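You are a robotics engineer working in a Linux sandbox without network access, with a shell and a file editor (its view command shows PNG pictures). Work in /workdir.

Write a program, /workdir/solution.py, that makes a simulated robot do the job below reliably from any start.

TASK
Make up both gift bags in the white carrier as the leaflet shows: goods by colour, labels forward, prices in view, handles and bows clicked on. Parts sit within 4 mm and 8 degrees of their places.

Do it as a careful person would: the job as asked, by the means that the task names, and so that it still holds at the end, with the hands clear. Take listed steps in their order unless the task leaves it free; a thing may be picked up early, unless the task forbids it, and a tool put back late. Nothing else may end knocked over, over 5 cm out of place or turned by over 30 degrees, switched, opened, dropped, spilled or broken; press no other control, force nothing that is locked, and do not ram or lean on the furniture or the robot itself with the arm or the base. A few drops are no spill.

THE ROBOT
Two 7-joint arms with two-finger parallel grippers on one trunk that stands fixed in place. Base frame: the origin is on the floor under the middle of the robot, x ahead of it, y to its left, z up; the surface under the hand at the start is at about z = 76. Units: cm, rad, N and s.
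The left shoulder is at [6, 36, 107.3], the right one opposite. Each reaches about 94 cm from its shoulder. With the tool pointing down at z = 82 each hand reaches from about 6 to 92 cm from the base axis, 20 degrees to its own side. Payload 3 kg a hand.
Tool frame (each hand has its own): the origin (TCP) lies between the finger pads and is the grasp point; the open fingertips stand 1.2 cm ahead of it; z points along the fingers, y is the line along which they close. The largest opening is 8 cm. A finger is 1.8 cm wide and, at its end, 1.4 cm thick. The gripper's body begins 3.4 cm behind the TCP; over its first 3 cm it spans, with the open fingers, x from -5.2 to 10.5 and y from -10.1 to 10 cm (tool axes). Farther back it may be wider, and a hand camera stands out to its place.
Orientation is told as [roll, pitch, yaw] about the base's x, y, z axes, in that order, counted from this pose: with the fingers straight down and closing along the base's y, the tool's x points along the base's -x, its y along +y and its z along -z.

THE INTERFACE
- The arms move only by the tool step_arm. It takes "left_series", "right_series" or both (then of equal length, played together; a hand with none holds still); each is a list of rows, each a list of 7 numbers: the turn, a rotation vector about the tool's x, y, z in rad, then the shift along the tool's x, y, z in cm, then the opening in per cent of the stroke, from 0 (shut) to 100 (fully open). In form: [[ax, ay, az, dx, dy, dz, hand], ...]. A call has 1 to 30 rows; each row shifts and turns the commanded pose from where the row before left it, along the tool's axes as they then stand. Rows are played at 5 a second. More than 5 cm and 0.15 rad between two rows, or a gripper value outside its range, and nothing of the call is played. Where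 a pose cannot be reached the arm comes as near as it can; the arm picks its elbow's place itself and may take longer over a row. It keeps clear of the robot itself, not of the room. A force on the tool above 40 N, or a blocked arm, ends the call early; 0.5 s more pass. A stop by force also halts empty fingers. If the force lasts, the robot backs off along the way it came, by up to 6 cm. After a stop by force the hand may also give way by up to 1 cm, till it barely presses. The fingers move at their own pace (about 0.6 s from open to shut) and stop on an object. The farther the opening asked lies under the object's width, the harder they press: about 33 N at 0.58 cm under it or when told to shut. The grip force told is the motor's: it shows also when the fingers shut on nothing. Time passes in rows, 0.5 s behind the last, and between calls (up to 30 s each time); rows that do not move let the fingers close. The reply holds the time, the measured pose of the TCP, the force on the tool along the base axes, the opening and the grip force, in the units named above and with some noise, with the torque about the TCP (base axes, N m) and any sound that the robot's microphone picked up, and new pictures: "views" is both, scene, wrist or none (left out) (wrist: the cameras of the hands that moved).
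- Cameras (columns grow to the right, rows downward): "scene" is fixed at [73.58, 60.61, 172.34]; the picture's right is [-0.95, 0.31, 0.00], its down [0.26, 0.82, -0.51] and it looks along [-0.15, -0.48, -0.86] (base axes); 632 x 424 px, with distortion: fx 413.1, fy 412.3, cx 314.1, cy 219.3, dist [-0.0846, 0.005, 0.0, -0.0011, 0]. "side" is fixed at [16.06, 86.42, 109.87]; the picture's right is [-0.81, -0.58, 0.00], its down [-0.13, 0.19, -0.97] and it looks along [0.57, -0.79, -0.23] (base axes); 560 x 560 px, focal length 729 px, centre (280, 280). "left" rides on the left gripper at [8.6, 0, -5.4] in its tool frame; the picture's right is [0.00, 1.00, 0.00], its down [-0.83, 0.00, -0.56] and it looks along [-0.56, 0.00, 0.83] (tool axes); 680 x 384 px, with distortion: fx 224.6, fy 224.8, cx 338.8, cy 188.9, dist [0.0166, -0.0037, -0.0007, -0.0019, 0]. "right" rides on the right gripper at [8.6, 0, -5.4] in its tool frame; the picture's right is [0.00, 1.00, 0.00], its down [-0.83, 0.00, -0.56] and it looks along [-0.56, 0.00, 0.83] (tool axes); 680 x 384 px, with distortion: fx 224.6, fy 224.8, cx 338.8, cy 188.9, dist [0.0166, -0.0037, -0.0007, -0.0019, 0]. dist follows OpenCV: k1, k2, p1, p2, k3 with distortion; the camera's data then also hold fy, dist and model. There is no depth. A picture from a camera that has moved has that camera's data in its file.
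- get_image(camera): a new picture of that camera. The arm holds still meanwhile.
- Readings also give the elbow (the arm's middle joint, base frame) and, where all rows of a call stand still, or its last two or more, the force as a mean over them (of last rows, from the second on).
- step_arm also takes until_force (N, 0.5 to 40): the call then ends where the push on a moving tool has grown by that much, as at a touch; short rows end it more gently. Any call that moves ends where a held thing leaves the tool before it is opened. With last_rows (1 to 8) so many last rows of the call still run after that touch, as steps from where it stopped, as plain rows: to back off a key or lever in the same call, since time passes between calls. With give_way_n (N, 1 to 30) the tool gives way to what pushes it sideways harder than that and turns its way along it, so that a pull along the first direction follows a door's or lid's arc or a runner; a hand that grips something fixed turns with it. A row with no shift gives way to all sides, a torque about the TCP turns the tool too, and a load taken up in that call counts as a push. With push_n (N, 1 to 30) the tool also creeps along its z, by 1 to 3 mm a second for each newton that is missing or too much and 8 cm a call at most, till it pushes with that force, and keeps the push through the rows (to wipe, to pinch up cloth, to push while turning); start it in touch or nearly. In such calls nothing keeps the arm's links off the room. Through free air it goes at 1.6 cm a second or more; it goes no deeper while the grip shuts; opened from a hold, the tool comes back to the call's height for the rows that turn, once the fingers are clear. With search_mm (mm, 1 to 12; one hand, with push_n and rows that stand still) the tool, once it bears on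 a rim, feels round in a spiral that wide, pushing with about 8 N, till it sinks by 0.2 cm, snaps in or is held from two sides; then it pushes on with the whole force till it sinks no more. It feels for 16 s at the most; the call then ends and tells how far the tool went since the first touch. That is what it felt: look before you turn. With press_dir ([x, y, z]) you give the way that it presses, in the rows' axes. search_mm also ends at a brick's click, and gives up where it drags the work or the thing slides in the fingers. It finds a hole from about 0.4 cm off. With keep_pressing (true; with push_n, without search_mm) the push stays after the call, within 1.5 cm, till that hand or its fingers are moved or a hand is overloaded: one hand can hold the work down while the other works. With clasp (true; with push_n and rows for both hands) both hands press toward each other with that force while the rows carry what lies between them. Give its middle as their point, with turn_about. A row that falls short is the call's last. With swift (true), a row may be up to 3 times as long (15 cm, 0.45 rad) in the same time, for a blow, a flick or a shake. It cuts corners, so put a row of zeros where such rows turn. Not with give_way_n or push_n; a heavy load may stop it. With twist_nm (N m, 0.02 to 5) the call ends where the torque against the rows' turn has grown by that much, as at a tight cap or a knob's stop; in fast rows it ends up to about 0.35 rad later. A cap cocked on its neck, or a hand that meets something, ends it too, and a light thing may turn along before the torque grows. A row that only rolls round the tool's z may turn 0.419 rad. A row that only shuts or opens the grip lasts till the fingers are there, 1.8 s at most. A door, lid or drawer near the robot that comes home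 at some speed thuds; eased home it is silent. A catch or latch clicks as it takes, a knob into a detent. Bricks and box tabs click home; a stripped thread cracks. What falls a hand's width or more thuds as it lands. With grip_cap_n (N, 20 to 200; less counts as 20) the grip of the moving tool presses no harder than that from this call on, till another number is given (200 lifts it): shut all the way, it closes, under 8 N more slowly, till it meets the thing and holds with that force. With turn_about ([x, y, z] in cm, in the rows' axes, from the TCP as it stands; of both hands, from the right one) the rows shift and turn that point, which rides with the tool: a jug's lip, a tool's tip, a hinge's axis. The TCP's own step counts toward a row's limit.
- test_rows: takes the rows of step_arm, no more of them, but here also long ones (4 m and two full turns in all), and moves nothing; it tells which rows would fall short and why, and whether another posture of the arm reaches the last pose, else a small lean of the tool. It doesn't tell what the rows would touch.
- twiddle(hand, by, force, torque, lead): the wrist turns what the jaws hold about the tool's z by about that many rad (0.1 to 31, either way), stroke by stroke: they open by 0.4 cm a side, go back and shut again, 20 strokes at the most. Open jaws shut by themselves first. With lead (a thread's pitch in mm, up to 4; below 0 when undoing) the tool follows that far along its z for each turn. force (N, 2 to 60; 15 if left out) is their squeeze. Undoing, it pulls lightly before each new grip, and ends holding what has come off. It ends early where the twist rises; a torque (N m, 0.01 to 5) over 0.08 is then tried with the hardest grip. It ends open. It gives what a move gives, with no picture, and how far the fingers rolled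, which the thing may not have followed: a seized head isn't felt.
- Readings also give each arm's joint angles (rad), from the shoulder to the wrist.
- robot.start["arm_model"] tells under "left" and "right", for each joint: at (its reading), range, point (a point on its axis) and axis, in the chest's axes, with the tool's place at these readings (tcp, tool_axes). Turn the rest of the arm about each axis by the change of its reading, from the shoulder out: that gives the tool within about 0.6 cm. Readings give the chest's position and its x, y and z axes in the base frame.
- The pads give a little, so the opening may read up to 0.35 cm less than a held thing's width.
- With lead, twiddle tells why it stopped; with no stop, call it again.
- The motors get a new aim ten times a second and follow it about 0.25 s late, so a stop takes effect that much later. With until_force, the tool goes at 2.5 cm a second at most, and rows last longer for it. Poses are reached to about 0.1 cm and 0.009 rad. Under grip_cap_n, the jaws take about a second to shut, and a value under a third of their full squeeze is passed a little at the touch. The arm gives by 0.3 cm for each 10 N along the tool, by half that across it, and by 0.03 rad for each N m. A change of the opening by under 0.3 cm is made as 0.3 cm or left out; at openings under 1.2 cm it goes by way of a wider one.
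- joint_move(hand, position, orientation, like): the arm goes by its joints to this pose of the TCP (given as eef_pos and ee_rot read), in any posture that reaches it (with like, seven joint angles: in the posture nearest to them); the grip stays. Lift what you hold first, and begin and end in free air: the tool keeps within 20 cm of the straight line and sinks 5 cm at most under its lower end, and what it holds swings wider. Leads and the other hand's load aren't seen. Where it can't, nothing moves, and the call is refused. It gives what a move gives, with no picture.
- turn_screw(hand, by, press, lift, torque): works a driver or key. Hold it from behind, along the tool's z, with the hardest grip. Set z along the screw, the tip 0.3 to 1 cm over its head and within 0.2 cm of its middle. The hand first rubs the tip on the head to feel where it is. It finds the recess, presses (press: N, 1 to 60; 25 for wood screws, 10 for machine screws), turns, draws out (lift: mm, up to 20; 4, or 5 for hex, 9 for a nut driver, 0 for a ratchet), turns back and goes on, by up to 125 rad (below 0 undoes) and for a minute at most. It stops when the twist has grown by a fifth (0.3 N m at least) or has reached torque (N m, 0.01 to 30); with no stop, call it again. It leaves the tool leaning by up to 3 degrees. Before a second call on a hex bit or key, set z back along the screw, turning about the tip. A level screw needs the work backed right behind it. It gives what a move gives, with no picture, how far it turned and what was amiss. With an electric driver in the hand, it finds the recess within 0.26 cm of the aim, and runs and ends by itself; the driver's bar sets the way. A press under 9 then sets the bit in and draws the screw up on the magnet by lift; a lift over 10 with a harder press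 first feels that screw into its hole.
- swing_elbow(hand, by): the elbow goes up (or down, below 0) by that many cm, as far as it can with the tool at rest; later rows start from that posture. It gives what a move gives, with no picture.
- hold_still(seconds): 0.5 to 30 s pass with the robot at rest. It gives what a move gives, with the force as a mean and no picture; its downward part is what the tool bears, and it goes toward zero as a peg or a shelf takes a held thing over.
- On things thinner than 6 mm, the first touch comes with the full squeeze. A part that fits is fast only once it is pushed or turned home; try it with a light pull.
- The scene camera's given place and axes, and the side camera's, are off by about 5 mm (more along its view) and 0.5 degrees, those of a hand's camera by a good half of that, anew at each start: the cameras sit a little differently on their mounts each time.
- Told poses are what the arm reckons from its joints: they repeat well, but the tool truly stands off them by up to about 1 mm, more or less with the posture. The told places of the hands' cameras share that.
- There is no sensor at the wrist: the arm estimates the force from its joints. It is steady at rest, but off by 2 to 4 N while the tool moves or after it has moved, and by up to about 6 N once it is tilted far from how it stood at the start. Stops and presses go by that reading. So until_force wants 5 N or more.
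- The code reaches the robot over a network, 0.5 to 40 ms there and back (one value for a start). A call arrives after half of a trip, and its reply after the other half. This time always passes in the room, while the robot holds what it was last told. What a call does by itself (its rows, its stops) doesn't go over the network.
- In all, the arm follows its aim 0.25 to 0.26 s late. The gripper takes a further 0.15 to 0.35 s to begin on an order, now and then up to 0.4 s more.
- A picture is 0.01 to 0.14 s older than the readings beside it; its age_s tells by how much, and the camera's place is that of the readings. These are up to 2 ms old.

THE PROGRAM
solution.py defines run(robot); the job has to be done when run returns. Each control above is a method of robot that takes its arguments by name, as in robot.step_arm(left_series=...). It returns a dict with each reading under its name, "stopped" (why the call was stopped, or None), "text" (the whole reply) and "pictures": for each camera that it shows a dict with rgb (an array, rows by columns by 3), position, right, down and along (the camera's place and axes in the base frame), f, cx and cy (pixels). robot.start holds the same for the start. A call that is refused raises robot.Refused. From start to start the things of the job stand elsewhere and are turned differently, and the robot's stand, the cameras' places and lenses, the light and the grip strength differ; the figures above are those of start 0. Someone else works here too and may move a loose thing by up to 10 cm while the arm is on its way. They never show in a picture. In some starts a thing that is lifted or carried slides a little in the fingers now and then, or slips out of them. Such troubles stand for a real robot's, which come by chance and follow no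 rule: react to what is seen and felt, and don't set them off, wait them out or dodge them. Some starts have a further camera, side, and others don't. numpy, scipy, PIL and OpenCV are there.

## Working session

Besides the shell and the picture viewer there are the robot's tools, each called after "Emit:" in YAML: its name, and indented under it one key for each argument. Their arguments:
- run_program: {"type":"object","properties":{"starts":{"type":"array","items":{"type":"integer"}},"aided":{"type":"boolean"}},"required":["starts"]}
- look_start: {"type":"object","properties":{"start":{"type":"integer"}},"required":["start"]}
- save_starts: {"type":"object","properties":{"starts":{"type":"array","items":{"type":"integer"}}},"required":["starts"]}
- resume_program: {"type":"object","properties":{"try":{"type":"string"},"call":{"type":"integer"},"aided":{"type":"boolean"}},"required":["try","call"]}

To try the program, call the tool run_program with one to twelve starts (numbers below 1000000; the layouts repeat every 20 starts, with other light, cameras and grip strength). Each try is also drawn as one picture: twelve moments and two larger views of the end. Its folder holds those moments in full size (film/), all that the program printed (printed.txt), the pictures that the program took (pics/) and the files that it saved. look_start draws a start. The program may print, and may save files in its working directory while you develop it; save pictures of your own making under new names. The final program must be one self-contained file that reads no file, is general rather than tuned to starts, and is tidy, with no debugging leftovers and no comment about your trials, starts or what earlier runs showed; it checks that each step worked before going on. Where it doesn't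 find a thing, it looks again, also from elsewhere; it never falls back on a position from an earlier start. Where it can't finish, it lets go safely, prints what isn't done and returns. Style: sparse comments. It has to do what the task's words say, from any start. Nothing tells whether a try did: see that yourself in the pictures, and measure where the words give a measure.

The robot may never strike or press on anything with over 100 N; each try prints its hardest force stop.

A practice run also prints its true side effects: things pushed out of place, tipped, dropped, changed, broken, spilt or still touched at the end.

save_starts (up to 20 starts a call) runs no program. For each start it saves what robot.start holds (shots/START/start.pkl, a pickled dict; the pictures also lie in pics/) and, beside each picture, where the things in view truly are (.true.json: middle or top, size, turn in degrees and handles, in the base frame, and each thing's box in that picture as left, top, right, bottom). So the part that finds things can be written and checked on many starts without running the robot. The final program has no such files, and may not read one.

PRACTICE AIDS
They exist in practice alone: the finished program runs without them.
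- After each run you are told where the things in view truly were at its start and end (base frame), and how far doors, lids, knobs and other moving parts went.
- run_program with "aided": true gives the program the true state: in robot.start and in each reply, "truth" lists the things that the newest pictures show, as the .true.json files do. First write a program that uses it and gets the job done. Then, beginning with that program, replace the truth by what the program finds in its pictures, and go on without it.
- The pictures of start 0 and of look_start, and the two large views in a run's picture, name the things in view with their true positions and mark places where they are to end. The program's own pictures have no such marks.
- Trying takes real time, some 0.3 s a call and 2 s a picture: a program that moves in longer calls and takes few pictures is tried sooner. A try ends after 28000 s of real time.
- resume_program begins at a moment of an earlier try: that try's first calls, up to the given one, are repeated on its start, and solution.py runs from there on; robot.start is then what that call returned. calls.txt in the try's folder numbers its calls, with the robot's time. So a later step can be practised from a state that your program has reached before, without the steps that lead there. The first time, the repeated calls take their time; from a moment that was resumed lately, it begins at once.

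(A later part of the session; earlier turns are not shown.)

```bash
cd /workdir && cat src/i_look.py src/k_work.py src/m_main.py src/x_dev.py
```

```text
# ---------------------------------------------------------------- choosing where to look from

# Eye, target and roll of the left camera's first round of the table; the right one's is its mirror image.
ROUND = [((44, 52, 105), (72, 32, 78), 0), ((62, 46, 113), (70, 36, 76), 0), ((37, 26, 100), (75, 28, 81), 0),
         ((66, 22, 114), (72, 29, 76), 30), ((46, 4, 104), (72, 26, 79), 0), ((62, 8, 112), (71, 8, 76), 0),
         ((43, 16, 103), (70, -6, 78), 0), ((56, 34, 116), (70, 14, 78), -50)]


@lru_cache(None)
def stations(distance):
    """Tool frames round a target at the origin, and the directions of their cameras from it."""
    frames, toward = [], []
    for azimuth, elevation in itertools.product(range(0, 360, 15), (8, 22, 36, 52, 70)):
        way = (turn(EZ, azimuth) @ turn(EY, -elevation))[:3, 0]
        for scale, roll, raised in itertools.product((1, 1.35), (0, 180), (0, 18)):
            frames.append(facing(way * distance * scale, (0, 0, 0), roll, raised))
            toward.append(way * scale)
    return np.array(frames), np.array(toward)


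def viewpoints(rig, arm, points, subjects, wish, distance, space):
    """Free tool frames and postures from which the camera sees the points; the wish rates directions to the eye."""
    frames, ways = stations(distance)
    cost = wish(unit(ways)) + 2 * (np.linalg.norm(ways, axis=1) - 1)
    frames = shift(*points.mean(0)) @ frames
    wrists = frames[:, :3, 3] - 20.7 * frames[:, :3, 2]
    cost[(np.linalg.norm(wrists - SHOULDER[arm.name], axis=1) > 79) | (frames[:, 2, 2] > 0.2)] = np.inf
    index = np.argsort(cost)[:min(300, np.isfinite(cost).sum())]
    if not len(index):
        return []
    q, ok = postures(arm.name, frames[index], 0.1)
    cost = cost[index] + strain(q) + 0.12 * np.linalg.norm(q - arm.joints, axis=1)
    cost[~ok | (space.arm_room(q) < 2)] = np.inf
    bodies = [(t.shape, t.pose) for t in rig.known(*subjects)] + arm.other.bodies()
    found = []
    for i in np.argsort(cost)[:np.isfinite(cost).sum()]:
        T = frames[index[i]]
        if len(found) > 2 and cost[i] >= found[2][0]:
            break
        if space.hand_room(T, 8) > 1.5:
            eye = T @ CAMERA
            local, hidden = apply(inv(eye), points), np.zeros(len(points), bool)
            for shape, pose in (*bodies, (fingers(8), T)):
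                hidden |= shape.hides(pose, eye[:3, 3], points, 0.2)
            hidden |= (np.abs(local[:, :2]) > local[:, 2:] * (1.4, 0.75)).any(1)
            if hidden.mean() < 0.7:
                found = sorted(found + [(cost[i] + 5 * hidden.mean(), T, q[i])], key=lambda f: f[0])
    return [f[1:] for f in found[:3]]


def glances(rig, arm, points, subjects, count, distance=17, wish=None, taken=(), also=()):
    """Pictures of the points from places that differ from each other and from those of the views taken."""
    views, space = [], rig.space(arm, also=also)
    arm.opening = 8.0
    for _ in range(count):
        used = [unit(v.pose[:3, 3] - points.mean(0)) for v in (*taken, *views)]
        rate = lambda ways: (wish(ways) if wish else 0) + sum((4 * np.clip(ways @ u, 0, 1) ** 2 for u in used), 0 * ways[:, 0])
        if any(rig.reach(arm, *spot) for spot in viewpoints(rig, arm, points, subjects, rate, distance, space)):
            views.append(rig.shoot(arm))
    return views


def toward(direction, weight=3.0):
    return lambda ways: weight * (1 - ways @ unit(direction))


def dots(thing, low=-np.inf, high=np.inf):
    """A few points spread over a thing, between two heights of its own."""
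    skin = thing.shape.skin
    skin = skin[(skin[:, 2] >= low) & (skin[:, 2] <= high)]
    return apply(thing.pose, skin[::max(1, len(skin) // 40)])


def clutter(leaflet):
    """The crowded ends of the table, which the leaflet stands among."""
    zones = [((86, 100), (-24, 20), (0, 33)), ((79, 88), (-28, -19), (0, 12)), ((78, 92), (5, 30), (0, 32)),
             ((70, 80), (7, 22), (0, 9)), ((-40, -21), (3, 20), (0, 32))]
    return Thing("clutter", None, leaflet.pose, Shape([box(*zone) for zone in zones], step=2.5))


def circuit(rig, lift=0):
    """A round of pictures, taken from above and in front of anything that may stand on the table."""
    unknown = [box((49, 110), (-80, 70), (TABLE, 97.5)), box((78, 110), (-80, 70), (TABLE, 109))]
    fences, views = rig.fences, []
    for arm in rig.arms:
        if arm.pose[0, 3] > 42 and not (rig.known() and rig.park(arm)):
            rig.must(rig.slide(arm, moved(arm.aim, (0, 0, max(0, 113 - arm.aim[2, 3]))), 20))
    rig.fences = fences + [Thing("unknown", None, np.eye(4), Shape(unknown, step=2.5))]
    try:
        rig.park(rig.right)
        for arm in rig.arms:
            mirror, arm.opening = np.array([1, arm.side, 1]), 8.0
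            for eye, target, roll in ROUND:
                if rig.reach(arm, facing(np.add(eye, (0, 2 * lift, lift)) * mirror, target * mirror, roll * arm.side)):
                    views.append(rig.shoot(arm))
            rig.park(arm)
    finally:
        rig.fences = fences
    return views


def take_stock(rig):
    """Calibrates the cameras and finds all the things of the job, with a second round for any that is missed."""
    wanted = [Thing(kind) for kind in ("leaflet", "carrier", "flag", "flag")]
    wanted += [Thing(kind, colour) for kind in ("tote", "gel", "pouf", "mist", "handle", "bow") for colour in COLOURS]
    rig.things, rig.overview = wanted, circuit(rig)
    calibrate(rig.arms, rig.overview)
    for lift in (0, 3):
        missed = [t for t in wanted if t.pose is None]
        if missed and lift:
            rig.overview += circuit(rig, lift)
        for thing in missed:
            find(thing, rig.overview, rig.known())
    for kind, held, slots in (("tray", "flag", FLAG_SLOTS), ("board", "handle", HANDLE_SLOTS)):
        rig.things.append(find_stand(kind, [t for t in rig.known() if t.kind == held], slots, rig.overview, rig.known()))
    rig.fences = [clutter(t) for t in rig.known() if t.kind == "leaflet"]


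# ---------------------------------------------------------------- handling the parts

# How far (cm, degrees) a thing may be from where it is thought to be, along and about its own axes or the tool's.
RESTING, LYING, HOSTING = (0.5, 0.5, 0.08, 0.3, 0.3, 3), (0.4, 0.4, 0.3, 5, 5, 5), (0.3, 0.3, 0.08, 0.4, 0.4, 2)
GRIPPED, RELEASED = (0.3, 0.1, 0.3, 1.5, 4, 2), (0.3, 0.3, 0.3, 3, 3, 4)
CLICKS = ("handle", "bow")
LOW = lambda ways: 3 * ways[:, 2] ** 2
HIGH = lambda ways: 6 * (ways[:, 2] - 0.7) ** 2


class Astray(Trouble):
    """A part is not where it was thought to be."""


class Job:
    def __init__(self, rig):
        self.rig = rig

    def measure(self, views, *beliefs, reach=12):
        things = [b.thing for b in beliefs]
        fit(beliefs, views, self.rig.known(*things), reach)
        for belief in beliefs[::-1]:
            belief.thing.put(belief.pose)
        return beliefs

    def in_hand(self, part):
        return Belief(part, part.holder.pose, GRIPPED)

    def as_host(self, host):
        return Belief(host, host.pose, HOSTING)

    def confirm(self, part, view):
        """Checks in a close picture that a resting part has stayed, and refines its pose."""
        spread = RELEASED if part.host else RESTING if spread_for(part, part.pose) is UPRIGHT else LYING
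        belief = Belief(part, frame(part.middle), spread)
        fit([belief], [view], self.rig.known(part), 20)
        far, wide = apart(belief.pose @ frame(part.shape.middle), part.pose @ frame(part.shape.middle))
        if belief.score < STAYED[part.kind] or far > 0.7 or wide > 10:
            raise Astray(f"the {part.name} has moved")
        part.put(between(part.pose, belief.pose, [0.6])[0])

    def seek(self, part):
        """Looks for a part round where it was last, then all over the table."""
        rig, last = self.rig, part.middle
        part.lodge(None)
        before, part.pose = part.pose, None
        points = ring(*last[:2], TABLE + 4, 8, 12)
        arms = sorted(rig.arms, key=lambda arm: -arm.side * last[1])
        views = glances(rig, arms[0], points, [], 4, 30, HIGH)
        rig.park(arms[0])
        if not find(part, views, rig.known()) and not find(part, views + circuit(rig), rig.known()):
            raise Trouble(f"the {part.name} was not found again")

    def take(self, arm, part, grasp):
        """Shuts the hand on a part that it stands off from."""
        rig, goal = self.rig, part.pose @ grasp.frame
        rig.must(rig.creep(arm, goal @ shift(0, 0, -STANDOFF + 1.5), 6))
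        rig.creep(arm, goal, 2.5, until_force=7)
        if apart(arm.pose, goal)[0] > 0.4:
            rig.slide(arm, arm.pose @ shift(0, 0, -4), 6)
            raise Astray(f"something was in the way of the hand at the {part.name}")
        rig.set_jaws(arm, 0)
        if not self.grips(arm, grasp):
            rig.set_jaws(arm, grasp.opening)
            rig.slide(arm, goal @ shift(0, 0, -STANDOFF), 6)
            raise Astray(f"the hand missed the {part.name}")

    def grips(self, arm, grasp):
        return 0.5 * grasp.width - 0.03 < arm.width < grasp.width + 0.6

    def adopt(self, arm, part, grasp):
        part.lodge(None)
        arm.load, arm.grasp, part.holder = part, grasp, arm
        part.put(part.pose)

    def let_go(self, arm):
        if arm.load.holder is arm:
            arm.load.holder = None
        arm.load = None
        self.rig.set_jaws(arm, arm.grasp.opening)
        self.rig.must(self.rig.slide(arm, arm.aim @ shift(0, 0, -STANDOFF), 6))

    def fetch(self, part, step):
        rig, arm, grasp, lift = self.rig, step.arm, step.grasp, lift_of(part)
        rig.park(arm.other)
        arm.opening = grasp.opening
        rig.travel(arm, part.pose @ grasp.frame @ shift(0, 0, -STANDOFF))
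        self.confirm(part, rig.shoot(arm))
        self.take(arm, part, grasp)
        self.adopt(arm, part, grasp)
        rig.must(rig.slide(arm, moved(arm.aim, (0, 0, lift)), 5))
        self.still_held(arm)

    def still_held(self, arm):
        if not self.grips(arm, arm.grasp):
            part, arm.load.holder, arm.load = arm.load, None, None
            raise Astray(f"the {part.name} slipped out of the hand")

    def carry(self, part, pose):
        arm = part.holder
        self.rig.travel(arm, pose @ inv(arm.grip))
        self.still_held(arm)

    def turn_to_view(self, part):
        """Shows a held part to the other hand's camera from all sides, till its label or leaf is seen."""
        rig, arm, views = self.rig, part.holder, []
        middle = (58, 6 * arm.side, 101 + part.shape.middle[2] - part.shape.high[2] / 2)
        for yaw in (0, 90, -90, 170, -170):
            pose = upright(*middle, yaw) @ DOWN @ arm.grip
            tool = upright(*middle, yaw) @ DOWN

    def rest(self, part, pose):
        rig, arm = self.rig, part.holder
        rig.park(arm.other)
        self.carry(part, moved(pose, (0, 0, LIFT[part.kind])))
        views = [rig.shoot(arm)] + glances(rig, arm.other, dots(part), [part], 1, 20, LOW)
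        self.measure(views, self.in_hand(part))
        rig.must(rig.creep(arm, moved(pose, (0, 0, 1)) @ inv(arm.grip)))
        rig.creep(arm, moved(pose, (0, 0, -0.5)) @ inv(arm.grip), 1, until_force=6)
        self.let_go(arm)
        part.put(upright(*part.pose[:2, 3], TABLE, heading(part.pose[:3, 0])))
        self.measure([rig.shoot(arm.other)], Belief(part, part.pose, RESTING))

    def hand_over(self, part, step):
        rig, giver, taker = self.rig, part.holder, part.holder.other
        rig.park(taker)
        self.carry(part, step.pose)
        views = [rig.shoot(giver)]
        views += glances(rig, taker, dots(part), [part], 2, 15, taken=views)
        self.measure(views, self.in_hand(part), reach=20)
        taker.opening = step.taken.opening
        if not rig.reach(taker, part.pose @ step.taken.frame @ shift(0, 0, -STANDOFF)):
            raise Trouble(f"no free way for the {taker.name} hand")
        self.measure(views + [rig.shoot(taker)], self.in_hand(part))
        self.take(taker, part, step.taken)
        self.adopt(taker, part, step.taken)
        self.let_go(giver)
        self.still_held(taker)
        rig.park(giver)

    def line_up(self, part, host, seat, height):
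        """Brings a held part to just above its seat, by pictures from both hands."""
        rig, arm = self.rig, part.holder
        above = lambda: moved(host.pose @ seat, (0, 0, height)) @ inv(arm.grip)
        sweep = [Thing("hand", None, moved(above(), (0, 0, -f * height)), PALM) for f in (0.5, 1)]
        points = np.vstack([dots(part), dots(host, host.shape.high[2] - 3)])
        views = [rig.shoot(arm)]
        views += glances(rig, arm.other, points, [part, host], 2, 17, LOW, views, sweep)
        for _ in range(3):
            self.measure(views, self.in_hand(part), self.as_host(host), reach=20)
            far, wide = apart(arm.pose, above())
            rig.must(rig.creep(arm, above()))
            if far < 0.5 and wide < 2:
                break
            views = [rig.shoot(a) for a in rig.arms]
        rig.must(rig.creep(arm, above()))

    def seat(self, part, host, seat):
        rig, arm = self.rig, part.holder
        rig.park(arm.other)
        self.carry(part, moved(host.pose @ seat, (0, 0, HOVER[part.kind])))
        self.line_up(part, host, seat, HOVER[part.kind])
        at = lambda height: moved(host.pose @ seat, (0, 0, height)) @ inv(arm.grip)
        short = lambda: part.pose[2, 3] - (host.pose @ seat)[2, 3]
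        rig.creep(arm, at(1), 2.5, until_force=7)
        if short() < 1.3:
            rig.creep(arm, at(-1.2), 1, until_force=6)
        if part.kind in CLICKS:
            rig.play(arm, [], 12, push_n=27, press_dir=(-arm.pose[2, :3]).tolist())
        self.let_go(arm)
        part.lodge(host)
        self.measure([rig.shoot(a) for a in rig.arms], Belief(part, frame(part.middle), RELEASED), self.as_host(host))

    def install(self, part, host, seat):
        for _ in range(8):
            try:
                if part.host is host:
                    return True
                step = Plan(self.rig, part, host.pose @ seat).best()
                if step is None:
                    raise Trouble(f"no way was found to handle the {part.name}")
                if not part.holder:
                    self.fetch(part, step)
                elif step.action == "rest":
                    self.rest(part, step.pose)
                elif step.action == "pass":
                    self.hand_over(part, step)
                else:
                    self.seat(part, host, seat)
            except Astray as trouble:
                print(trouble)
                self.seek(part)


STAYED = {"tote": 0.3, "flag": 0.3, "pouf": 0.5, "gel": 0.2, "mist": 0.2, "handle": 0.3, "bow": 0.35}


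# ---------------------------------------------------------------- the job

def tasks(rig):
    """The leaflet's steps in their order: for each the parts that will do, their host and their seat in it."""
    named = {t.name: t for t in rig.things}
    left, right = colours_shown(named["leaflet"], rig.overview)
    flags = [t for t in rig.things if t.kind == "flag"]
    steps = [([named[f"{colour} tote"]], named["carrier"], pocket) for colour, pocket in ((right, POCKETS[1]), (left, POCKETS[0]))]
    order = [(kind, colour) for colour in (right, left) for kind in ("flag", "pouf")]
    order += [(kind, colour) for kind in ("gel", "mist", "handle", "bow") for colour in (left, right)]
    for kind, colour in order:
        parts = flags if kind == "flag" else [named[f"{colour} {kind}"]]
        steps.append((parts, named[f"{colour} {'handle' if kind == 'bow' else 'tote'}"], SEAT[kind]))
    return steps


def run(robot):
    rig = Rig(robot)
    job = Job(rig)
    take_stock(rig)
    work(job)


def work(job):
    rig = job.rig
    for parts, host, seat in tasks(rig):
        if any(p.host is host for p in parts):
            continue
        parts = [p for p in parts if not p.host]
        part = min(parts, key=lambda p: getattr(Plan(rig, p, host.pose @ seat).best(), "cost", np.inf)) if len(parts) > 1 else parts[0]
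        job.install(part, host, seat)
    for arm in rig.arms:
        rig.park(arm)


# ================================================================ development only
import pickle, time, sys, traceback, os, re
np.set_printoptions(precision=2, suppress=True, linewidth=220)
NAMES = {'gift tote': 'tote', 'rose pouf': 'pouf', 'shower gel': 'gel', 'body mist': 'mist', 'tote handle': 'handle', 'clip bow': 'bow', 'price flag': 'flag', 'bag carrier': 'carrier'}
def p6(T): return np.r_[T[:3, 3], Rotation.from_matrix(T[:3, :3]).as_euler('xyz', degrees=True)]
def s6(T): x = p6(T); return '[%.2f %.2f %.2f|%.1f %.1f %.1f]' % tuple(x)
def from_truth(ts):
    out = []
    for t in ts:
        k = [v for n, v in NAMES.items() if n in t['name']]
        if not k: continue
        k = k[0]; c = {'purple': 'purple', 'violet': 'purple', 'orange': 'orange', 'citrus': 'orange'}.get(t['name'].split()[0])
        out.append(Thing(k, c, upright(*t['centre'], t['yaw']) @ turn(EX, t['tilt'] if k != 'flag' else -t['tilt']) @ shift(0, 0, -t['size'][2] / 2))); out[-1].t = t
    return out
LOG, TAG, TRACE, CALLS, TRUTH, T0 = [], [''], [], [0], [None], time.time()
def note(*a): TRACE.append(' '.join(str(x) for x in a))
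class Proxy:
    def __init__(s, r): s.r = r; s.start = r.start; s.Refused = r.Refused
    def __getattr__(s, n):
        def call(**k):
            CALLS[0] += 1; rep = getattr(s.r, n)(**k)
            if n == 'get_image': TRUTH[0] = rep.get('truth'); return rep
            h = 'left' if 'left_series' in k or k.get('hand') == 'left' else 'right'
            extra = [l for l in rep['text'].split('\n') if not re.match(r'(time|left_|right_|chest|truth)', l) and l.strip()]
            opts = {a: (np.round(b, 2).tolist() if a == 'press_dir' else b) for a, b in k.items() if 'series' not in a and a not in ('position', 'orientation', 'like')}
            note('  #%d %.1f %s %s' % (CALLS[0], rep['time'], h[0], n if n != 'step_arm' else len(k[h + '_series'])), opts or '', np.round(rep[h + '_eef_pos'], 2), 'F', np.round(rep[h + '_ft_force'], 1), 'w', rep[h + '_grip_width'], ' / '.join(extra)[:260])
            return rep
        return call
def versus(t):
    c = [u for u in from_truth(TRUTH[0] or []) if u.name == t.name]
    if not c or t.pose is None: return ''
    mid = apply(t.pose, (0, 0, c[0].t['size'][2] / 2)); u = min(c, key=lambda u: np.linalg.norm(u.t['centre'] - mid))
    return 'err %s yaw %.1f tilt %.1f/%s' % (mid - u.t['centre'], (heading(t.pose[:3, 0]) - u.t['yaw'] + 180) % 360 - 180, np.degrees(np.arccos(min(1, t.pose[2, 2]))), u.t['tilt'])
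def _shoot(self, arm):
    r = self.robot.get_image(camera=arm.name); pic = r['pictures'][arm.name]
    v = View(pic, arm.lens, arm.bodies()[:1] + arm.other.bodies()); v.id = len(LOG)
    LOG.append(dict(tag=TAG[0], hand=arm.name, pic={k: x for k, x in pic.items() if k != 'rgb'}, png=cv2.imencode('.jpg', pic['rgb'], [1, 97, cv2.IMWRITE_JPEG_SAMPLING_FACTOR, cv2.IMWRITE_JPEG_SAMPLING_FACTOR_444])[1], lens=arm.lens, truth=r.get('truth'), time=self.reply['time'],
                    poses={a.name: a.pose for a in self.arms}, widths={a.name: a.width for a in self.arms}, joints={a.name: a.joints for a in self.arms}, things=[(t.kind, t.colour, t.pose) for t in self.known()]))
    note('  #%d view %d %s' % (CALLS[0], v.id, arm.name[0])); return v
Rig.shoot = _shoot
_fit = fit
def fit(beliefs, views, others=(), reach=12):
    r = _fit(beliefs, views, others, reach)
    if sys._getframe(1).f_code.co_name != 'refined':
        for b in beliefs:
            tmp = Thing(b.thing.kind, b.thing.colour, b.pose); m = frame(tmp.shape.middle)
            note('    fit', sys._getframe(2).f_code.co_name, [getattr(v, 'id', -1) for v in views], b.thing.name, 's%.2f n%d' % (b.score, b.support), 'd', s6(inv(b.prior @ m) @ b.pose @ m), versus(tmp))
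    return r
def wrap(name):
    f = getattr(Job, name)
    def g(self, *a, **k):
        part = [x for x in a if isinstance(x, Thing)][:1]; old = TAG[0]
        TAG[0] = (part[0].name + ' ' if part else '') + name
        st = [x for x in a if isinstance(x, Step)]
        note(TAG[0].upper() if name == 'install' else ' ' + TAG[0], *(['%s %s c%.1f w%.1f' % (st[0].arm.name, st[0].action, st[0].cost, st[0].grasp.width), s6(st[0].grasp.frame)] if st else []))
        if name == 'install': checkpoint(self.rig, part[0].name)
        try: r = f(self, *a, **k)
        except Trouble as e: note('   !!', name, type(e).__name__, e); raise
        finally: TAG[0] = old
        if name == 'install': note(' = %s' % part[0].name, s6(inv(a[1].pose @ a[2]) @ part[0].pose) if part[0].pose is not None else None, 'real %.0fs' % (time.time() - T0))
        return r
    setattr(Job, name, g)
for _n in [n for n in vars(Job) if n in ('install', 'fetch', 'rest', 'hand_over', 'seat', 'seek', 'inspect', 'turn_to_view', 'verify', 'put_down', 'stand_up', 'rake')]: wrap(_n)
STATES = {}
def checkpoint(rig, name):
    idx = {id(t): i for i, t in enumerate(rig.things)}
    STATES[CALLS[0]] = dict(name=name, things=[(t.kind, t.colour, t.pose, t.faced, idx.get(id(t.host))) for t in rig.things], arms=[(a.aim, a.opening, a.lens.fix, a.lens.white) for a in rig.arms])
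    note('checkpoint', CALLS[0])
def restore(rig, run, call):
    S = pickle.load(open(run + '/states.pkl', 'rb'))[call]; CALLS[0] = call
    rig.things = [Thing(*t[:3]) for t in S['things']]
    for t, s in zip(rig.things, S['things']):
        t.faced = s[3]; t.lodge(None if s[4] is None else rig.things[s[4]])
    for a, s in zip(rig.arms, S['arms']): a.aim, a.opening, a.lens.fix, a.lens.white = s
    for s in pickle.load(open(run + '/log.pkl', 'rb'))[:16]:
        h = s['hand']; o = 'left' if h == 'right' else 'right'; s['lens'] = rig.arms[h == 'right'].lens; LOG.append(s)
        rig.overview.append(View(dict(s['pic'], rgb=cv2.imdecode(s['png'], 1)), s['lens'], [(fingers(8), s['poses'][h]), (PALM, s['poses'][o])]))
    rig.fences = [clutter(t) for t in rig.known() if t.kind == 'leaflet']
def dump():
    pickle.dump([dict(s, lens=(s['lens'].fix, s['lens'].white)) for s in LOG], open('log.pkl', 'wb'))
    pickle.dump(STATES, open('states.pkl', 'wb')); open('trace.txt', 'w').write('\n'.join(TRACE) + '\n')
_run, RESUME = run, None
def run(robot):
    global take_stock
    try:
        if RESUME: take_stock = lambda rig: restore(rig, *RESUME)
        _run(Proxy(robot))
    except BaseException:
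        note(traceback.format_exc()); print(''.join(traceback.format_exc().splitlines(True)[-3:]))
    dump(); print('real %.0fs calls %d' % (time.time() - T0, CALLS[0]))
```

```bash
cd /workdir && cat src/b_shapes.py src/d_sight.py src/e_calib.py
```

```text
# ---------------------------------------------------------------- shapes

TINT, PLAIN, BULK, CLEAR = range(4)


class Solid:
    """A convex piece. Its look: in the bag's colour, with plain edges, merely opaque, or see-through."""

    def __init__(self, corners, look):
        self.hull, self.look = ConvexHull(np.asarray(corners, float)), look
        self.corners = self.hull.points[self.hull.vertices]
        self.planes = self.hull.equations[np.unique(self.hull.equations.round(3) + 0.0, axis=0, return_index=True)[1]]

    def skin(self, step):
        points = []
        for a, b, c in self.hull.points[self.hull.simplices]:
            n = int(max(np.linalg.norm(b - a), np.linalg.norm(c - a), np.linalg.norm(c - b)) / step * 1.5) + 1
            i, j = np.nonzero(np.add.outer(np.arange(n + 1), np.arange(n + 1)) <= n)
            points.append(a + np.outer(i / n, b - a) + np.outer(j / n, c - a))
        return thin(np.vstack([self.corners] + points), step)

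    def edges(self):
        normals = self.hull.equations[:, :3]
        return [edge(*self.hull.points[np.delete(face, k)], normals[i], normals[j], self.look)
                for i, face in enumerate(self.hull.simplices) for k, j in enumerate(self.hull.neighbors[i])
                if j > i and normals[i] @ normals[j] < 0.9999]


def thin(points, step):
    return points[np.sort(np.unique(np.floor(points / step + 0.37), axis=0, return_index=True)[1])]


def edge(a, b, one, other, look):
    """Rows of point, tangent, both face normals and look along a straight edge."""
    n = max(1, round(np.linalg.norm(b - a) / 0.35))
    return np.c_[a + np.outer((np.arange(n) + 0.5) / n, b - a), np.tile(np.r_[unit(b - a), one, other, look], (n, 1))]


def mark(corners, normal, look=TINT):
    """The closed outline of a hole or a print on a face."""
    corners = np.asarray(corners, float)
    return np.vstack([edge(a, b, normal, normal, look) for a, b in zip(corners, np.roll(corners, -1, 0))])


def ring(x, y, z, r, sides=32, squash=1.0):
    a = (np.arange(sides) + 0.5) * 2 * np.pi / sides
    return np.c_[x + r * np.cos(a), y + r * squash * np.sin(a), np.full(sides, z)]


def box(xs, ys, zs, look=BULK):
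    return Solid(list(itertools.product(xs, ys, zs)), look)


def lathe(profile, look, sides=32, squash=1.0):
    return Solid(np.vstack([ring(0, 0, z, r, sides, squash) for r, z in profile]), look)


def rod(a, b, r, look, sides=12):
    along = unit(np.subtract(b, a))
    across = unit(np.cross(along, EY if abs(along[1]) < 0.9 else EX))
    circle = ring(0, 0, 0, r, sides) @ np.array([across, np.cross(along, across), along])
    return Solid(np.vstack([circle + a, circle + b]), look)


class Shape:
    """A rigid body made of convex pieces, with the marks and prints that it bears."""

    def __init__(self, solids, marks=(), prints=(), step=0.6):
        self.solids, self.prints = solids, prints
        self.planes, self.firsts = self.stack(solids)
        self.opaque = self.stack([s for s in solids if s.look != CLEAR])
        self.corners = np.vstack([s.corners for s in solids])
        self.low, self.high = self.corners.min(0), self.corners.max(0)
        self.middle, self.radius = (self.low + self.high) / 2, np.linalg.norm(self.high - self.low) / 2
        skin = np.vstack([s.skin(step) for s in solids])
        self.skin = skin[self.gap(skin) > -0.05]
        edges = np.vstack([np.zeros((0, 13))] + [e for s in solids if s.look < BULK for e in s.edges()])
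        point, one, other = edges[:, :3], edges[:, 6:9], edges[:, 9:12]
        bare = np.minimum(self.gap(point + 0.04 * (one - 0.5 * other), self.opaque),
                          self.gap(point + 0.04 * (other - 0.5 * one), self.opaque)) > 0
        self.edges = np.vstack([edges[bare], *marks])

    @staticmethod
    def stack(solids):
        return np.vstack([s.planes for s in solids]), np.cumsum([0] + [len(s.planes) for s in solids[:-1]])

    def gap(self, points, pieces=None):
        """How far points lie outside (never overstated); below zero inside."""
        planes, firsts = pieces or (self.planes, self.firsts)
        return np.maximum.reduceat(points @ planes[:, :3].T + planes[:, 3], firsts, 1).min(1)

    def clearance(self, T, points, limit=3.0):
        """The least gap, up to the limit, between points and this body at frame T."""
        local = (points - T[:3, 3]) @ T[:3, :3]
        local = local[((local > self.low - limit) & (local < self.high + limit)).all(1)]
        return min(limit, self.gap(local).min()) if len(local) else limit

    def hides(self, T, eye, points, grow):
        """Which points this body at frame T screens from the eye."""
        eye, points = (eye - T[:3, 3]) @ T[:3, :3], (points - T[:3, 3]) @ T[:3, :3]
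        rays = points - eye
        nearest = np.clip(rays @ (self.middle - eye) / (rays ** 2).sum(1), 0, 1)[:, None] * rays + eye
        hidden = np.linalg.norm(nearest - self.middle, axis=1) < self.radius + grow
        if hidden.any():
            planes, firsts = self.opaque
            a = planes[:, :3] @ eye + planes[:, 3] - grow
            b = points[hidden] @ planes[:, :3].T + planes[:, 3] - grow
            t = a / np.where(np.abs(a - b) < 1e-9, 1e-9, a - b)
            enter = np.where(a > 0, np.where(b < 0, t, 9), 0)
            leave = np.where((a <= 0) & (b > 0), t, 1)
            hidden[hidden] = (np.maximum.reduceat(enter, firsts, 1) < np.minimum.reduceat(leave, firsts, 1)).any(1)
        return hidden


def flat(y, lean=0.0):
    """A face toward the front, as a map from (u, v) to points and normals."""
    R = turn(EX, -lean)[:3, :3]
    return lambda u, v: (np.stack([u, 0 * u + y, v], -1) @ R.T, np.broadcast_to(-R[:, 1], (*u.shape, 3)))


def wrapped(a, b):
    """The wall of an upright oval bottle, with u running round it from the front (from the back if a, b < 0)."""
    angles = np.linspace(-np.pi, np.pi, 361)
    arc = np.cumsum(np.hypot(a * np.cos(angles), b * np.sin(angles))) * np.pi / 180

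    def surface(u, v):
        t = np.interp(u, arc - arc[180], angles)
        return np.stack([a * np.sin(t), -b * np.cos(t), v], -1), unit(np.stack([b * np.sin(t), -a * np.cos(t), 0 * t], -1))
    return surface


def stripes(image, size):
    """What changes from top to bottom in a picture; glints on a bottle run the other way and drop out."""
    return image - cv2.blur(image, (1, size))


class Print:
    """A pattern on a part's surface; it is centred on u = 0, and its top row lies at v = top."""
    MARGIN, HALF = 10, 7

    def __init__(self, name, step, top, surface, colour=None):
        image = pattern(name)
        self.step, self.colour, m, h = step, colour, self.MARGIN, self.HALF
        self.image = cv2.GaussianBlur(image / np.float32(image.max()), (0, 0), 0.5)
        self.padded = np.pad(self.image, m, constant_values=np.median(self.image[[0, -1]]))
        rows, columns = np.indices(self.padded.shape) - m
        self.points, self.normals = surface(step * (columns - (image.shape[1] - 1) / 2), top - step * rows)
        spots = itertools.product(*(np.linspace(m + h, m + n - h - 1, max(1, (n - h) // h)).astype(int) for n in image.shape))
        self.spots = np.array([(r, c) for r, c in spots if self.padded[r - h + 1:r + h, c - h + 1:c + h].std() > 0.08])

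    def shown(self, T, view, bodies, index):
        points = apply(T, self.points[index])
        facing = (unit(view.pose[:3, 3] - points) * (self.normals[index] @ T[:3, :3].T)).sum(-1) > 0.3
        if facing.any():
            facing[facing] = view.shows(points[facing], bodies)
        return facing

    def likeness(self, T, view, bodies=()):
        """How much of the pattern the view bears out for the part at frame T."""
        shown = self.shown(T, view, bodies, np.s_[2::4, 2::4])
        if not shown.any():
            return 0.0
        mask = cv2.erode(cv2.resize(shown.astype(np.float32), self.padded.shape[::-1]), np.ones((3, 3)))
        seen, own = (mask * stripes(cv2.GaussianBlur(image, (0, 0), 1.2), 11)
                     for image in (sample(view.pale, view.project(apply(T, self.points))), self.padded))
        match = (seen * own).sum() / np.sqrt(((seen ** 2).sum() + 1e-4 * mask.sum() + 1e-6) * ((own ** 2).sum() + 1e-6))
        return max(match, 0) ** 2 * np.sqrt((own ** 2).sum())

    def cues(self, T, view, bodies, reach):
        """Like edge_cues, from patches of the pattern that are found again in the view."""
        h = self.HALF
        around = self.spots[:, None] + h * np.array([(0, 0), (-1, -1), (-1, 1), (1, -1), (1, 1)])
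        spots = self.spots[self.shown(T, view, bodies, (around[..., 0], around[..., 1])).all(1)]
        if not len(spots):
            return None
        points = apply(T, self.points)
        pixels = view.project(points)
        seen, slopes = sample(view.pale, pixels), np.stack(np.gradient(pixels, axis=(0, 1)), -1)[tuple(spots.T)]
        scale = np.median(np.linalg.norm(slopes, axis=1), 0)
        blur = np.sqrt(np.clip((1.1 / scale) ** 2 - 0.8, 0.01, 9))
        own, far = cv2.GaussianBlur(self.padded, (0, 0), blur[1], None, blur[0]), int(min(self.MARGIN, 2 + reach / scale.min()))
        rows = []
        for (r, c), slope in zip(spots, slopes):
            match = cv2.matchTemplate(seen[r - h - far:r + h + far + 1, c - h - far:c + h + far + 1],
                                      own[r - h:r + h + 1, c - h:c + h + 1], cv2.TM_CCOEFF_NORMED)
            away = np.linalg.norm((np.moveaxis(np.indices(match.shape), 0, -1) - far) @ slope.T, axis=2)
            i, j = np.add(np.unravel_index((match - 0.1 * away / reach)[1:-1, 1:-1].argmax(), (2 * far - 1,) * 2), 1)
            m = match[i - 1:i + 2, j - 1:j + 2]
            skewed = (m[0, 2] + m[2, 0] - m[0, 0] - m[2, 2]) / 4
            sharp, ways = np.linalg.eigh([[2 * m[1, 1] - m[0, 1] - m[2, 1], skewed], [skewed, 2 * m[1, 1] - m[1, 0] - m[1, 2]]])
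            for sharpness, way in zip(sharp, ways.T):
                finer = np.clip(way @ (m[2, 1] - m[0, 1], m[1, 2] - m[1, 0]) / 2 / max(sharpness, 0.01), -1, 1)
                normal = unit(np.linalg.solve(slope.T, way))
                offset = normal @ slope @ (np.array([i, j]) - far + finer * way)
                if sharpness > 0.2 * sharp[1]:
                    rows.append([*points[r, c], *pixels[r, c], *normal, offset, ramp(m[1, 1], 0.6, 0.85)])
        return np.split(np.repeat(rows, 2, 0), (3, 5, 7, 8), 1) if rows else None


# ---------------------------------------------------------------- pictures

def ramp(x, low, high):
    return np.clip((x - low) / (high - low), 0, 1)


def tint(rgb, colour):
    """How surely white-balanced pixels have this colour, from 0 to 1."""
    r, g, b = np.moveaxis(np.log(np.maximum(rgb, 0) + 0.03), -1, 0)
    if colour == "purple":
        return ramp(b - g, 0.08, 0.3) * ramp(b - r, -0.15, 0.0)
    return ramp(r - b, 0.55, 1.0) * ramp(g - b, 0.05, 0.2) * ramp(r - g, 0.2, 0.35)


def sample(image, pixels):
    flat = pixels.reshape(-1, pixels.shape[-2], 2).astype(np.float32)
    values = cv2.remap(image, flat, None, cv2.INTER_LINEAR, borderMode=cv2.BORDER_REPLICATE)
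    return values.reshape(pixels.shape[:-1] + image.shape[2:])


class Lens:
    """What is learnt about one hand camera: how it truly sits, and what white looks like to it."""

    def __init__(self):
        self.fix, self.white = np.eye(4), np.array([200, 180, 160], np.float32)


class View:
    """An undistorted picture, with the bodies (shape, frame) of the robot that stood in the way."""

    def __init__(self, picture, lens, screens):
        self.K = np.array([[picture["f"], 0, picture["cx"]], [0, picture.get("fy", picture["f"]), picture["cy"]], [0, 0, 1]])
        self.size = np.array(picture["rgb"].shape[1::-1])
        maps = cv2.initUndistortRectifyMap(self.K, np.array(picture.get("dist", np.zeros(5))), None, self.K,
                                           tuple(self.size), cv2.CV_32FC1)
        self.raw = cv2.remap(picture["rgb"], *maps, cv2.INTER_CUBIC, borderMode=cv2.BORDER_REPLICATE)
        U, _, V = np.linalg.svd(np.array([picture["right"], picture["down"], picture["along"]]).T)
        self.told, self.lens, self.screens = frame(picture["position"], U @ V), lens, screens

    @property
    def pose(self):
        return self.told @ self.lens.fix

    @property
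    def rgb(self):
        return self.raw / self.lens.white

    @property
    def pale(self):
        return np.minimum.reduce(cv2.split(self.rgb))

    def project(self, points):
        local = apply(inv(self.pose), points)
        return local[..., :2] / np.maximum(local[..., 2:], 1e-3) * np.diag(self.K)[:2] + self.K[:2, 2]

    def rays(self, pixels):
        return unit(np.concatenate([(pixels - self.K[:2, 2]) / np.diag(self.K)[:2], np.ones_like(pixels[..., :1])], -1))

    def shows(self, points, bodies=(), grow=0.15):
        pixels = self.project(points)
        shown = ((pixels > 4) & (pixels < self.size - (5, 26))).all(1)
        for shape, T in (*self.screens, *bodies):
            if shown.any():
                shown[shown] = ~shape.hides(T, self.pose[:3, 3], points[shown], grow)
        return shown


# ---------------------------------------------------------------- fitting shapes to pictures

def outline(shape, T, eye):
    """The edges of a shape that show from the eye: points, tangents, inward hints, looks, and which bound it."""
    e = shape.edges
    toward = apply(inv(T), eye) - e[:, :3]
    one, other = (toward * e[:, 6:9]).sum(1) > 0, (toward * e[:, 9:12]).sum(1) > 0
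    bend = (e[:, 6:9] * e[:, 9:12]).sum(1)
    keep = (one != other) | (one & other & ((bend < 0.5) | (bend > 0.99995)))
    keep[keep] = ~shape.hides(T, eye, apply(T, e[keep, :3]), -0.03)
    e, R = e[keep], T[:3, :3].T
    return apply(T, e[:, :3]), e[:, 3:6] @ R, -(e[:, 6:9] + e[:, 9:12]) @ R, e[:, 12], (one != other)[keep]


def edge_cues(thing, T, view, bodies, reach):
    """For each edge point in view: the picture's normal there, and where and how strongly edges lie along it."""
    points, tangents, inward, looks, bounding = outline(thing.shape, T, view.pose[:3, 3])
    pixels = view.project(points)
    along = view.project(points + 0.01 * tangents) - pixels
    keep = view.shows(points, bodies) & (np.linalg.norm(along, axis=1) > 1e-4 * view.K[0, 0] / 3)
    if keep.sum() < 3:
        return None
    points, pixels, along, looks, bounding = points[keep], pixels[keep], unit(along[keep]), looks[keep], bounding[keep]
    normals = along[:, ::-1] * (1, -1)
    inward = view.project(points + 0.01 * inward[keep]) - pixels
    normals *= np.where((normals * inward).sum(1, keepdims=True) > 0, -1, 1)
    steps = np.arange(-reach - 3, reach + 4.0)
    grid, rgb = pixels[:, None] + steps[:, None] * normals[:, None], view.rgb
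    profile = sum(sample(rgb, grid + k * along[:, None]) for k in (-1.5, 0, 1.5)) / 3
    slope = np.linalg.norm(profile[:, 3:-1] - profile[:, 1:-3], axis=2)
    before, here, after = slope[:, :-2], slope[:, 1:-1], slope[:, 2:]
    peak = (here > before) & (here >= after)
    offsets = steps[3:-3] + 0.5 * (after - before) / np.maximum(2 * here - before - after, 1e-6) * peak
    contrast = here / (profile[:, 3:-3].mean(2) + 0.25)
    weights = peak * contrast ** 2 / (contrast ** 2 + 0.08 ** 2)
    if thing.colour and (looks == TINT).any():
        own = tint(profile, thing.colour)
        inside, outside = own[:, 1:-5], own[:, 6:]
        gate = np.where(bounding[:, None], inside * (1 - 0.7 * outside), np.minimum(inside, outside) * 0.6)
        weights *= np.where(looks[:, None] == TINT, gate, 0.6)
    return points, pixels, normals, offsets, weights


def adjoint(T, centre):
    """Maps a small motion in the frame T to one in world axes about the centre."""
    R, A = T[:3, :3], np.zeros((6, 6))
    A[:3, :3], A[3:, 3:], A[:3, 3:] = R, R, np.cross(T[:3, 3] - centre, R.T).T
    return A


class Belief:
    """A frame that a thing is tied to, and how far (cm, degrees) it may be off along and about that frame's axes."""

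    def __init__(self, thing, anchor, spread, start=None):
        self.thing, self.anchor, self.spread = thing, anchor, np.array(spread) * ([1] * 3 + [np.pi / 180] * 3)
        self.prior = self.pose = thing.pose if start is None else start
        self.score = self.support = 0.0


def fit(beliefs, views, others=(), reach=12):
    """Moves the beliefs, and each camera a little, till the things' edges and prints meet those in the views."""
    centre, n = beliefs[0].thing.middle, len(beliefs)
    about = lambda x: shift(*centre) @ twist(x) @ shift(*-centre)
    drift = np.zeros((len(views), 6))
    for blur in [b for b in (reach / 2.5, reach / 6) if b > 1.5] + [1.2]:
        cues = []
        for i, belief in enumerate(beliefs):
            bodies = [(t.shape, t.pose) for t in others] + [(b.thing.shape, b.pose) for b in beliefs if b is not belief]
            for j, view in enumerate(views):
                T = about(-drift[j]) @ belief.pose
                for cue in (edge_cues(belief.thing, T, view, bodies, int(2.5 * blur + 1)),
                            *(p.cues(T, view, bodies, 2.5 * blur + 1) for p in belief.thing.prints)):
                    if cue is not None:
                        cues.append((i, j, apply(inv(T), cue[0]), *cue[1:]))
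        for sigma in blur * np.array([1, 1, 0.85, 0.7, 0.6, 0.5]):
            H, g, tally = np.zeros((6 * (n + len(views)),) * 2), np.zeros(6 * (n + len(views))), np.zeros((n, 2))
            for i, j, local, pixels, normals, offsets, weights in cues:
                view, points = views[j], apply(about(-drift[j]) @ beliefs[i].pose, local)
                now, C = view.project(points), view.pose
                miss = offsets - ((now - pixels) * normals).sum(1, keepdims=True)
                odds = weights * np.exp(-0.5 * (miss / sigma) ** 2)
                total = odds.sum(1)
                trust, miss = total / (total + 0.1), (odds * miss).sum(1) / (total + 1e-9)
                pull = np.c_[normals * view.K[0, 0], -(normals * (now - view.K[:2, 2])).sum(1)] @ C[:3, :3].T
                pull /= ((points - C[:3, 3]) @ C[:3, 2])[:, None]
                J = np.c_[pull, np.cross(points - centre, pull)]
                w = trust * min(1, 120 / len(points)) / (0.7 + 0.3 * sigma) ** 2
                rows = np.r_[6 * i:6 * i + 6, 6 * (n + j):6 * (n + j) + 6]
                J = np.c_[J, -J]
                H[np.ix_(rows, rows)] += J.T @ (J * w[:, None])
                g[rows] += J.T @ (w * miss)
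                tally[i] += np.minimum(total / 0.25, 1).sum(), len(points)
            ties = [(b.anchor, b.spread, shift(*-centre) @ b.pose @ inv(b.prior) @ shift(*centre)) for b in beliefs]
            ties += [(v.pose, np.array([0.04] * 3 + [0.001] * 3), twist(x)) for v, x in zip(views, drift)]
            for k, (anchor, spread, gone) in enumerate(ties):
                W = np.linalg.inv(adjoint(anchor, centre)) / spread[:, None]
                H[6 * k:6 * k + 6, 6 * k:6 * k + 6] += W.T @ W
                g[6 * k:6 * k + 6] -= W.T @ W @ np.r_[gone[:3, 3], rotvec(gone)]
            step = np.linalg.solve(H, g).reshape(-1, 6)
            drift += step[n:]
            for belief, x, (met, seen) in zip(beliefs, step, tally):
                belief.pose, belief.score, belief.support = about(x) @ belief.pose, met / max(seen, 10), met
    return drift


# ---------------------------------------------------------------- calibrating a hand camera on the scene itself

def features(view):
    grey = cv2.createCLAHE(2, (6, 4)).apply(cv2.cvtColor(view.raw, cv2.COLOR_RGB2GRAY))
    keys, marks = cv2.SIFT_create(1200, contrastThreshold=0.02, enable_precise_upscale=True).detectAndCompute(grey, None)
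    if len(keys) < 10:
        return np.zeros((0, 3)), np.zeros((0, 128))
    rays = view.rays(np.array([k.pt for k in keys]))
    free = view.shows(apply(view.pose, 60 * rays), grow=0.3)
    return rays[free], np.sqrt(marks / marks.sum(1, keepdims=True))[free]


def skew(A, B, a, b):
    """By how many pixels paired rays of two cameras miss each other."""
    a, b = np.einsum("nij,nj->ni", A[:, :3, :3], a), np.einsum("nij,nj->ni", B[:, :3, :3], b)
    base = unit(B[:, :3, 3] - A[:, :3, 3])
    across, other = np.cross(base, a), np.cross(base, b)
    return 224 * (across * b).sum(1) / np.sqrt((across ** 2).sum(1) + (other ** 2).sum(1) + 1e-6)


def calibrate(arms, views):
    """Finds how the cameras sit on the hands, and their white, from views of the resting scene."""
    found, told = [features(v) for v in views], np.array([v.told for v in views])
    which, pairs = np.array([int(v.lens is arms[1].lens) for v in views]), []
    for i, j in itertools.combinations(range(len(views)), 2):
        if min(len(found[i][0]), len(found[j][0])) < 10 or apart(told[i], told[j])[0] < 2:
            continue
        alike = found[i][1] @ found[j][1].T
        best, gaps = alike.argmax(1), np.sqrt(np.maximum(2 - 2 * np.partition(alike, -2, 1)[:, -2:], 0))
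        sure = np.nonzero((gaps[:, 1] < 0.8 * gaps[:, 0]) & (alike.argmax(0)[best] == np.arange(len(best))))[0]
        a, b = found[i][0][sure], found[j][0][best[sure]]
        near = np.abs(skew(told[[i] * len(a)], told[[j] * len(a)], a, b)) < 8
        if near.sum() >= 8 and near.mean() > 0.4:
            pairs.append(np.c_[np.tile((i, j), (near.sum(), 1)), a[near], b[near]])
    pairs = np.vstack(pairs)
    first, second, spread = pairs[:, 0].astype(int), pairs[:, 1].astype(int), np.tile([0.3] * 3 + [0.005] * 3, 2)

    def misses(x):
        cameras = told @ np.array([twist(x[:6]), twist(x[6:])])[which]
        return np.r_[skew(cameras[first], cameras[second], pairs[:, 2:5], pairs[:, 5:]), 0.3 * x / spread]

    x = np.zeros(12)
    for scale in (2, 0.4):
        x = least_squares(misses, x, loss="cauchy", f_scale=scale, x_scale=spread).x
    cloth = np.array([(a, b, TABLE) for a in range(60, 90) for b in range(-50, 50, 2)], float)
    for arm, fix in zip(arms, x.reshape(2, 6)):
        arm.lens.fix = twist(fix)
        colours = np.vstack([sample(v.raw, v.project(cloth)[None])[0][v.shows(cloth)] for v in views if v.lens is arm.lens])
        level = colours.min(1)
        arm.lens.white = np.median(colours[level >= np.percentile(level, 65)], 0).astype(np.float32)
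```

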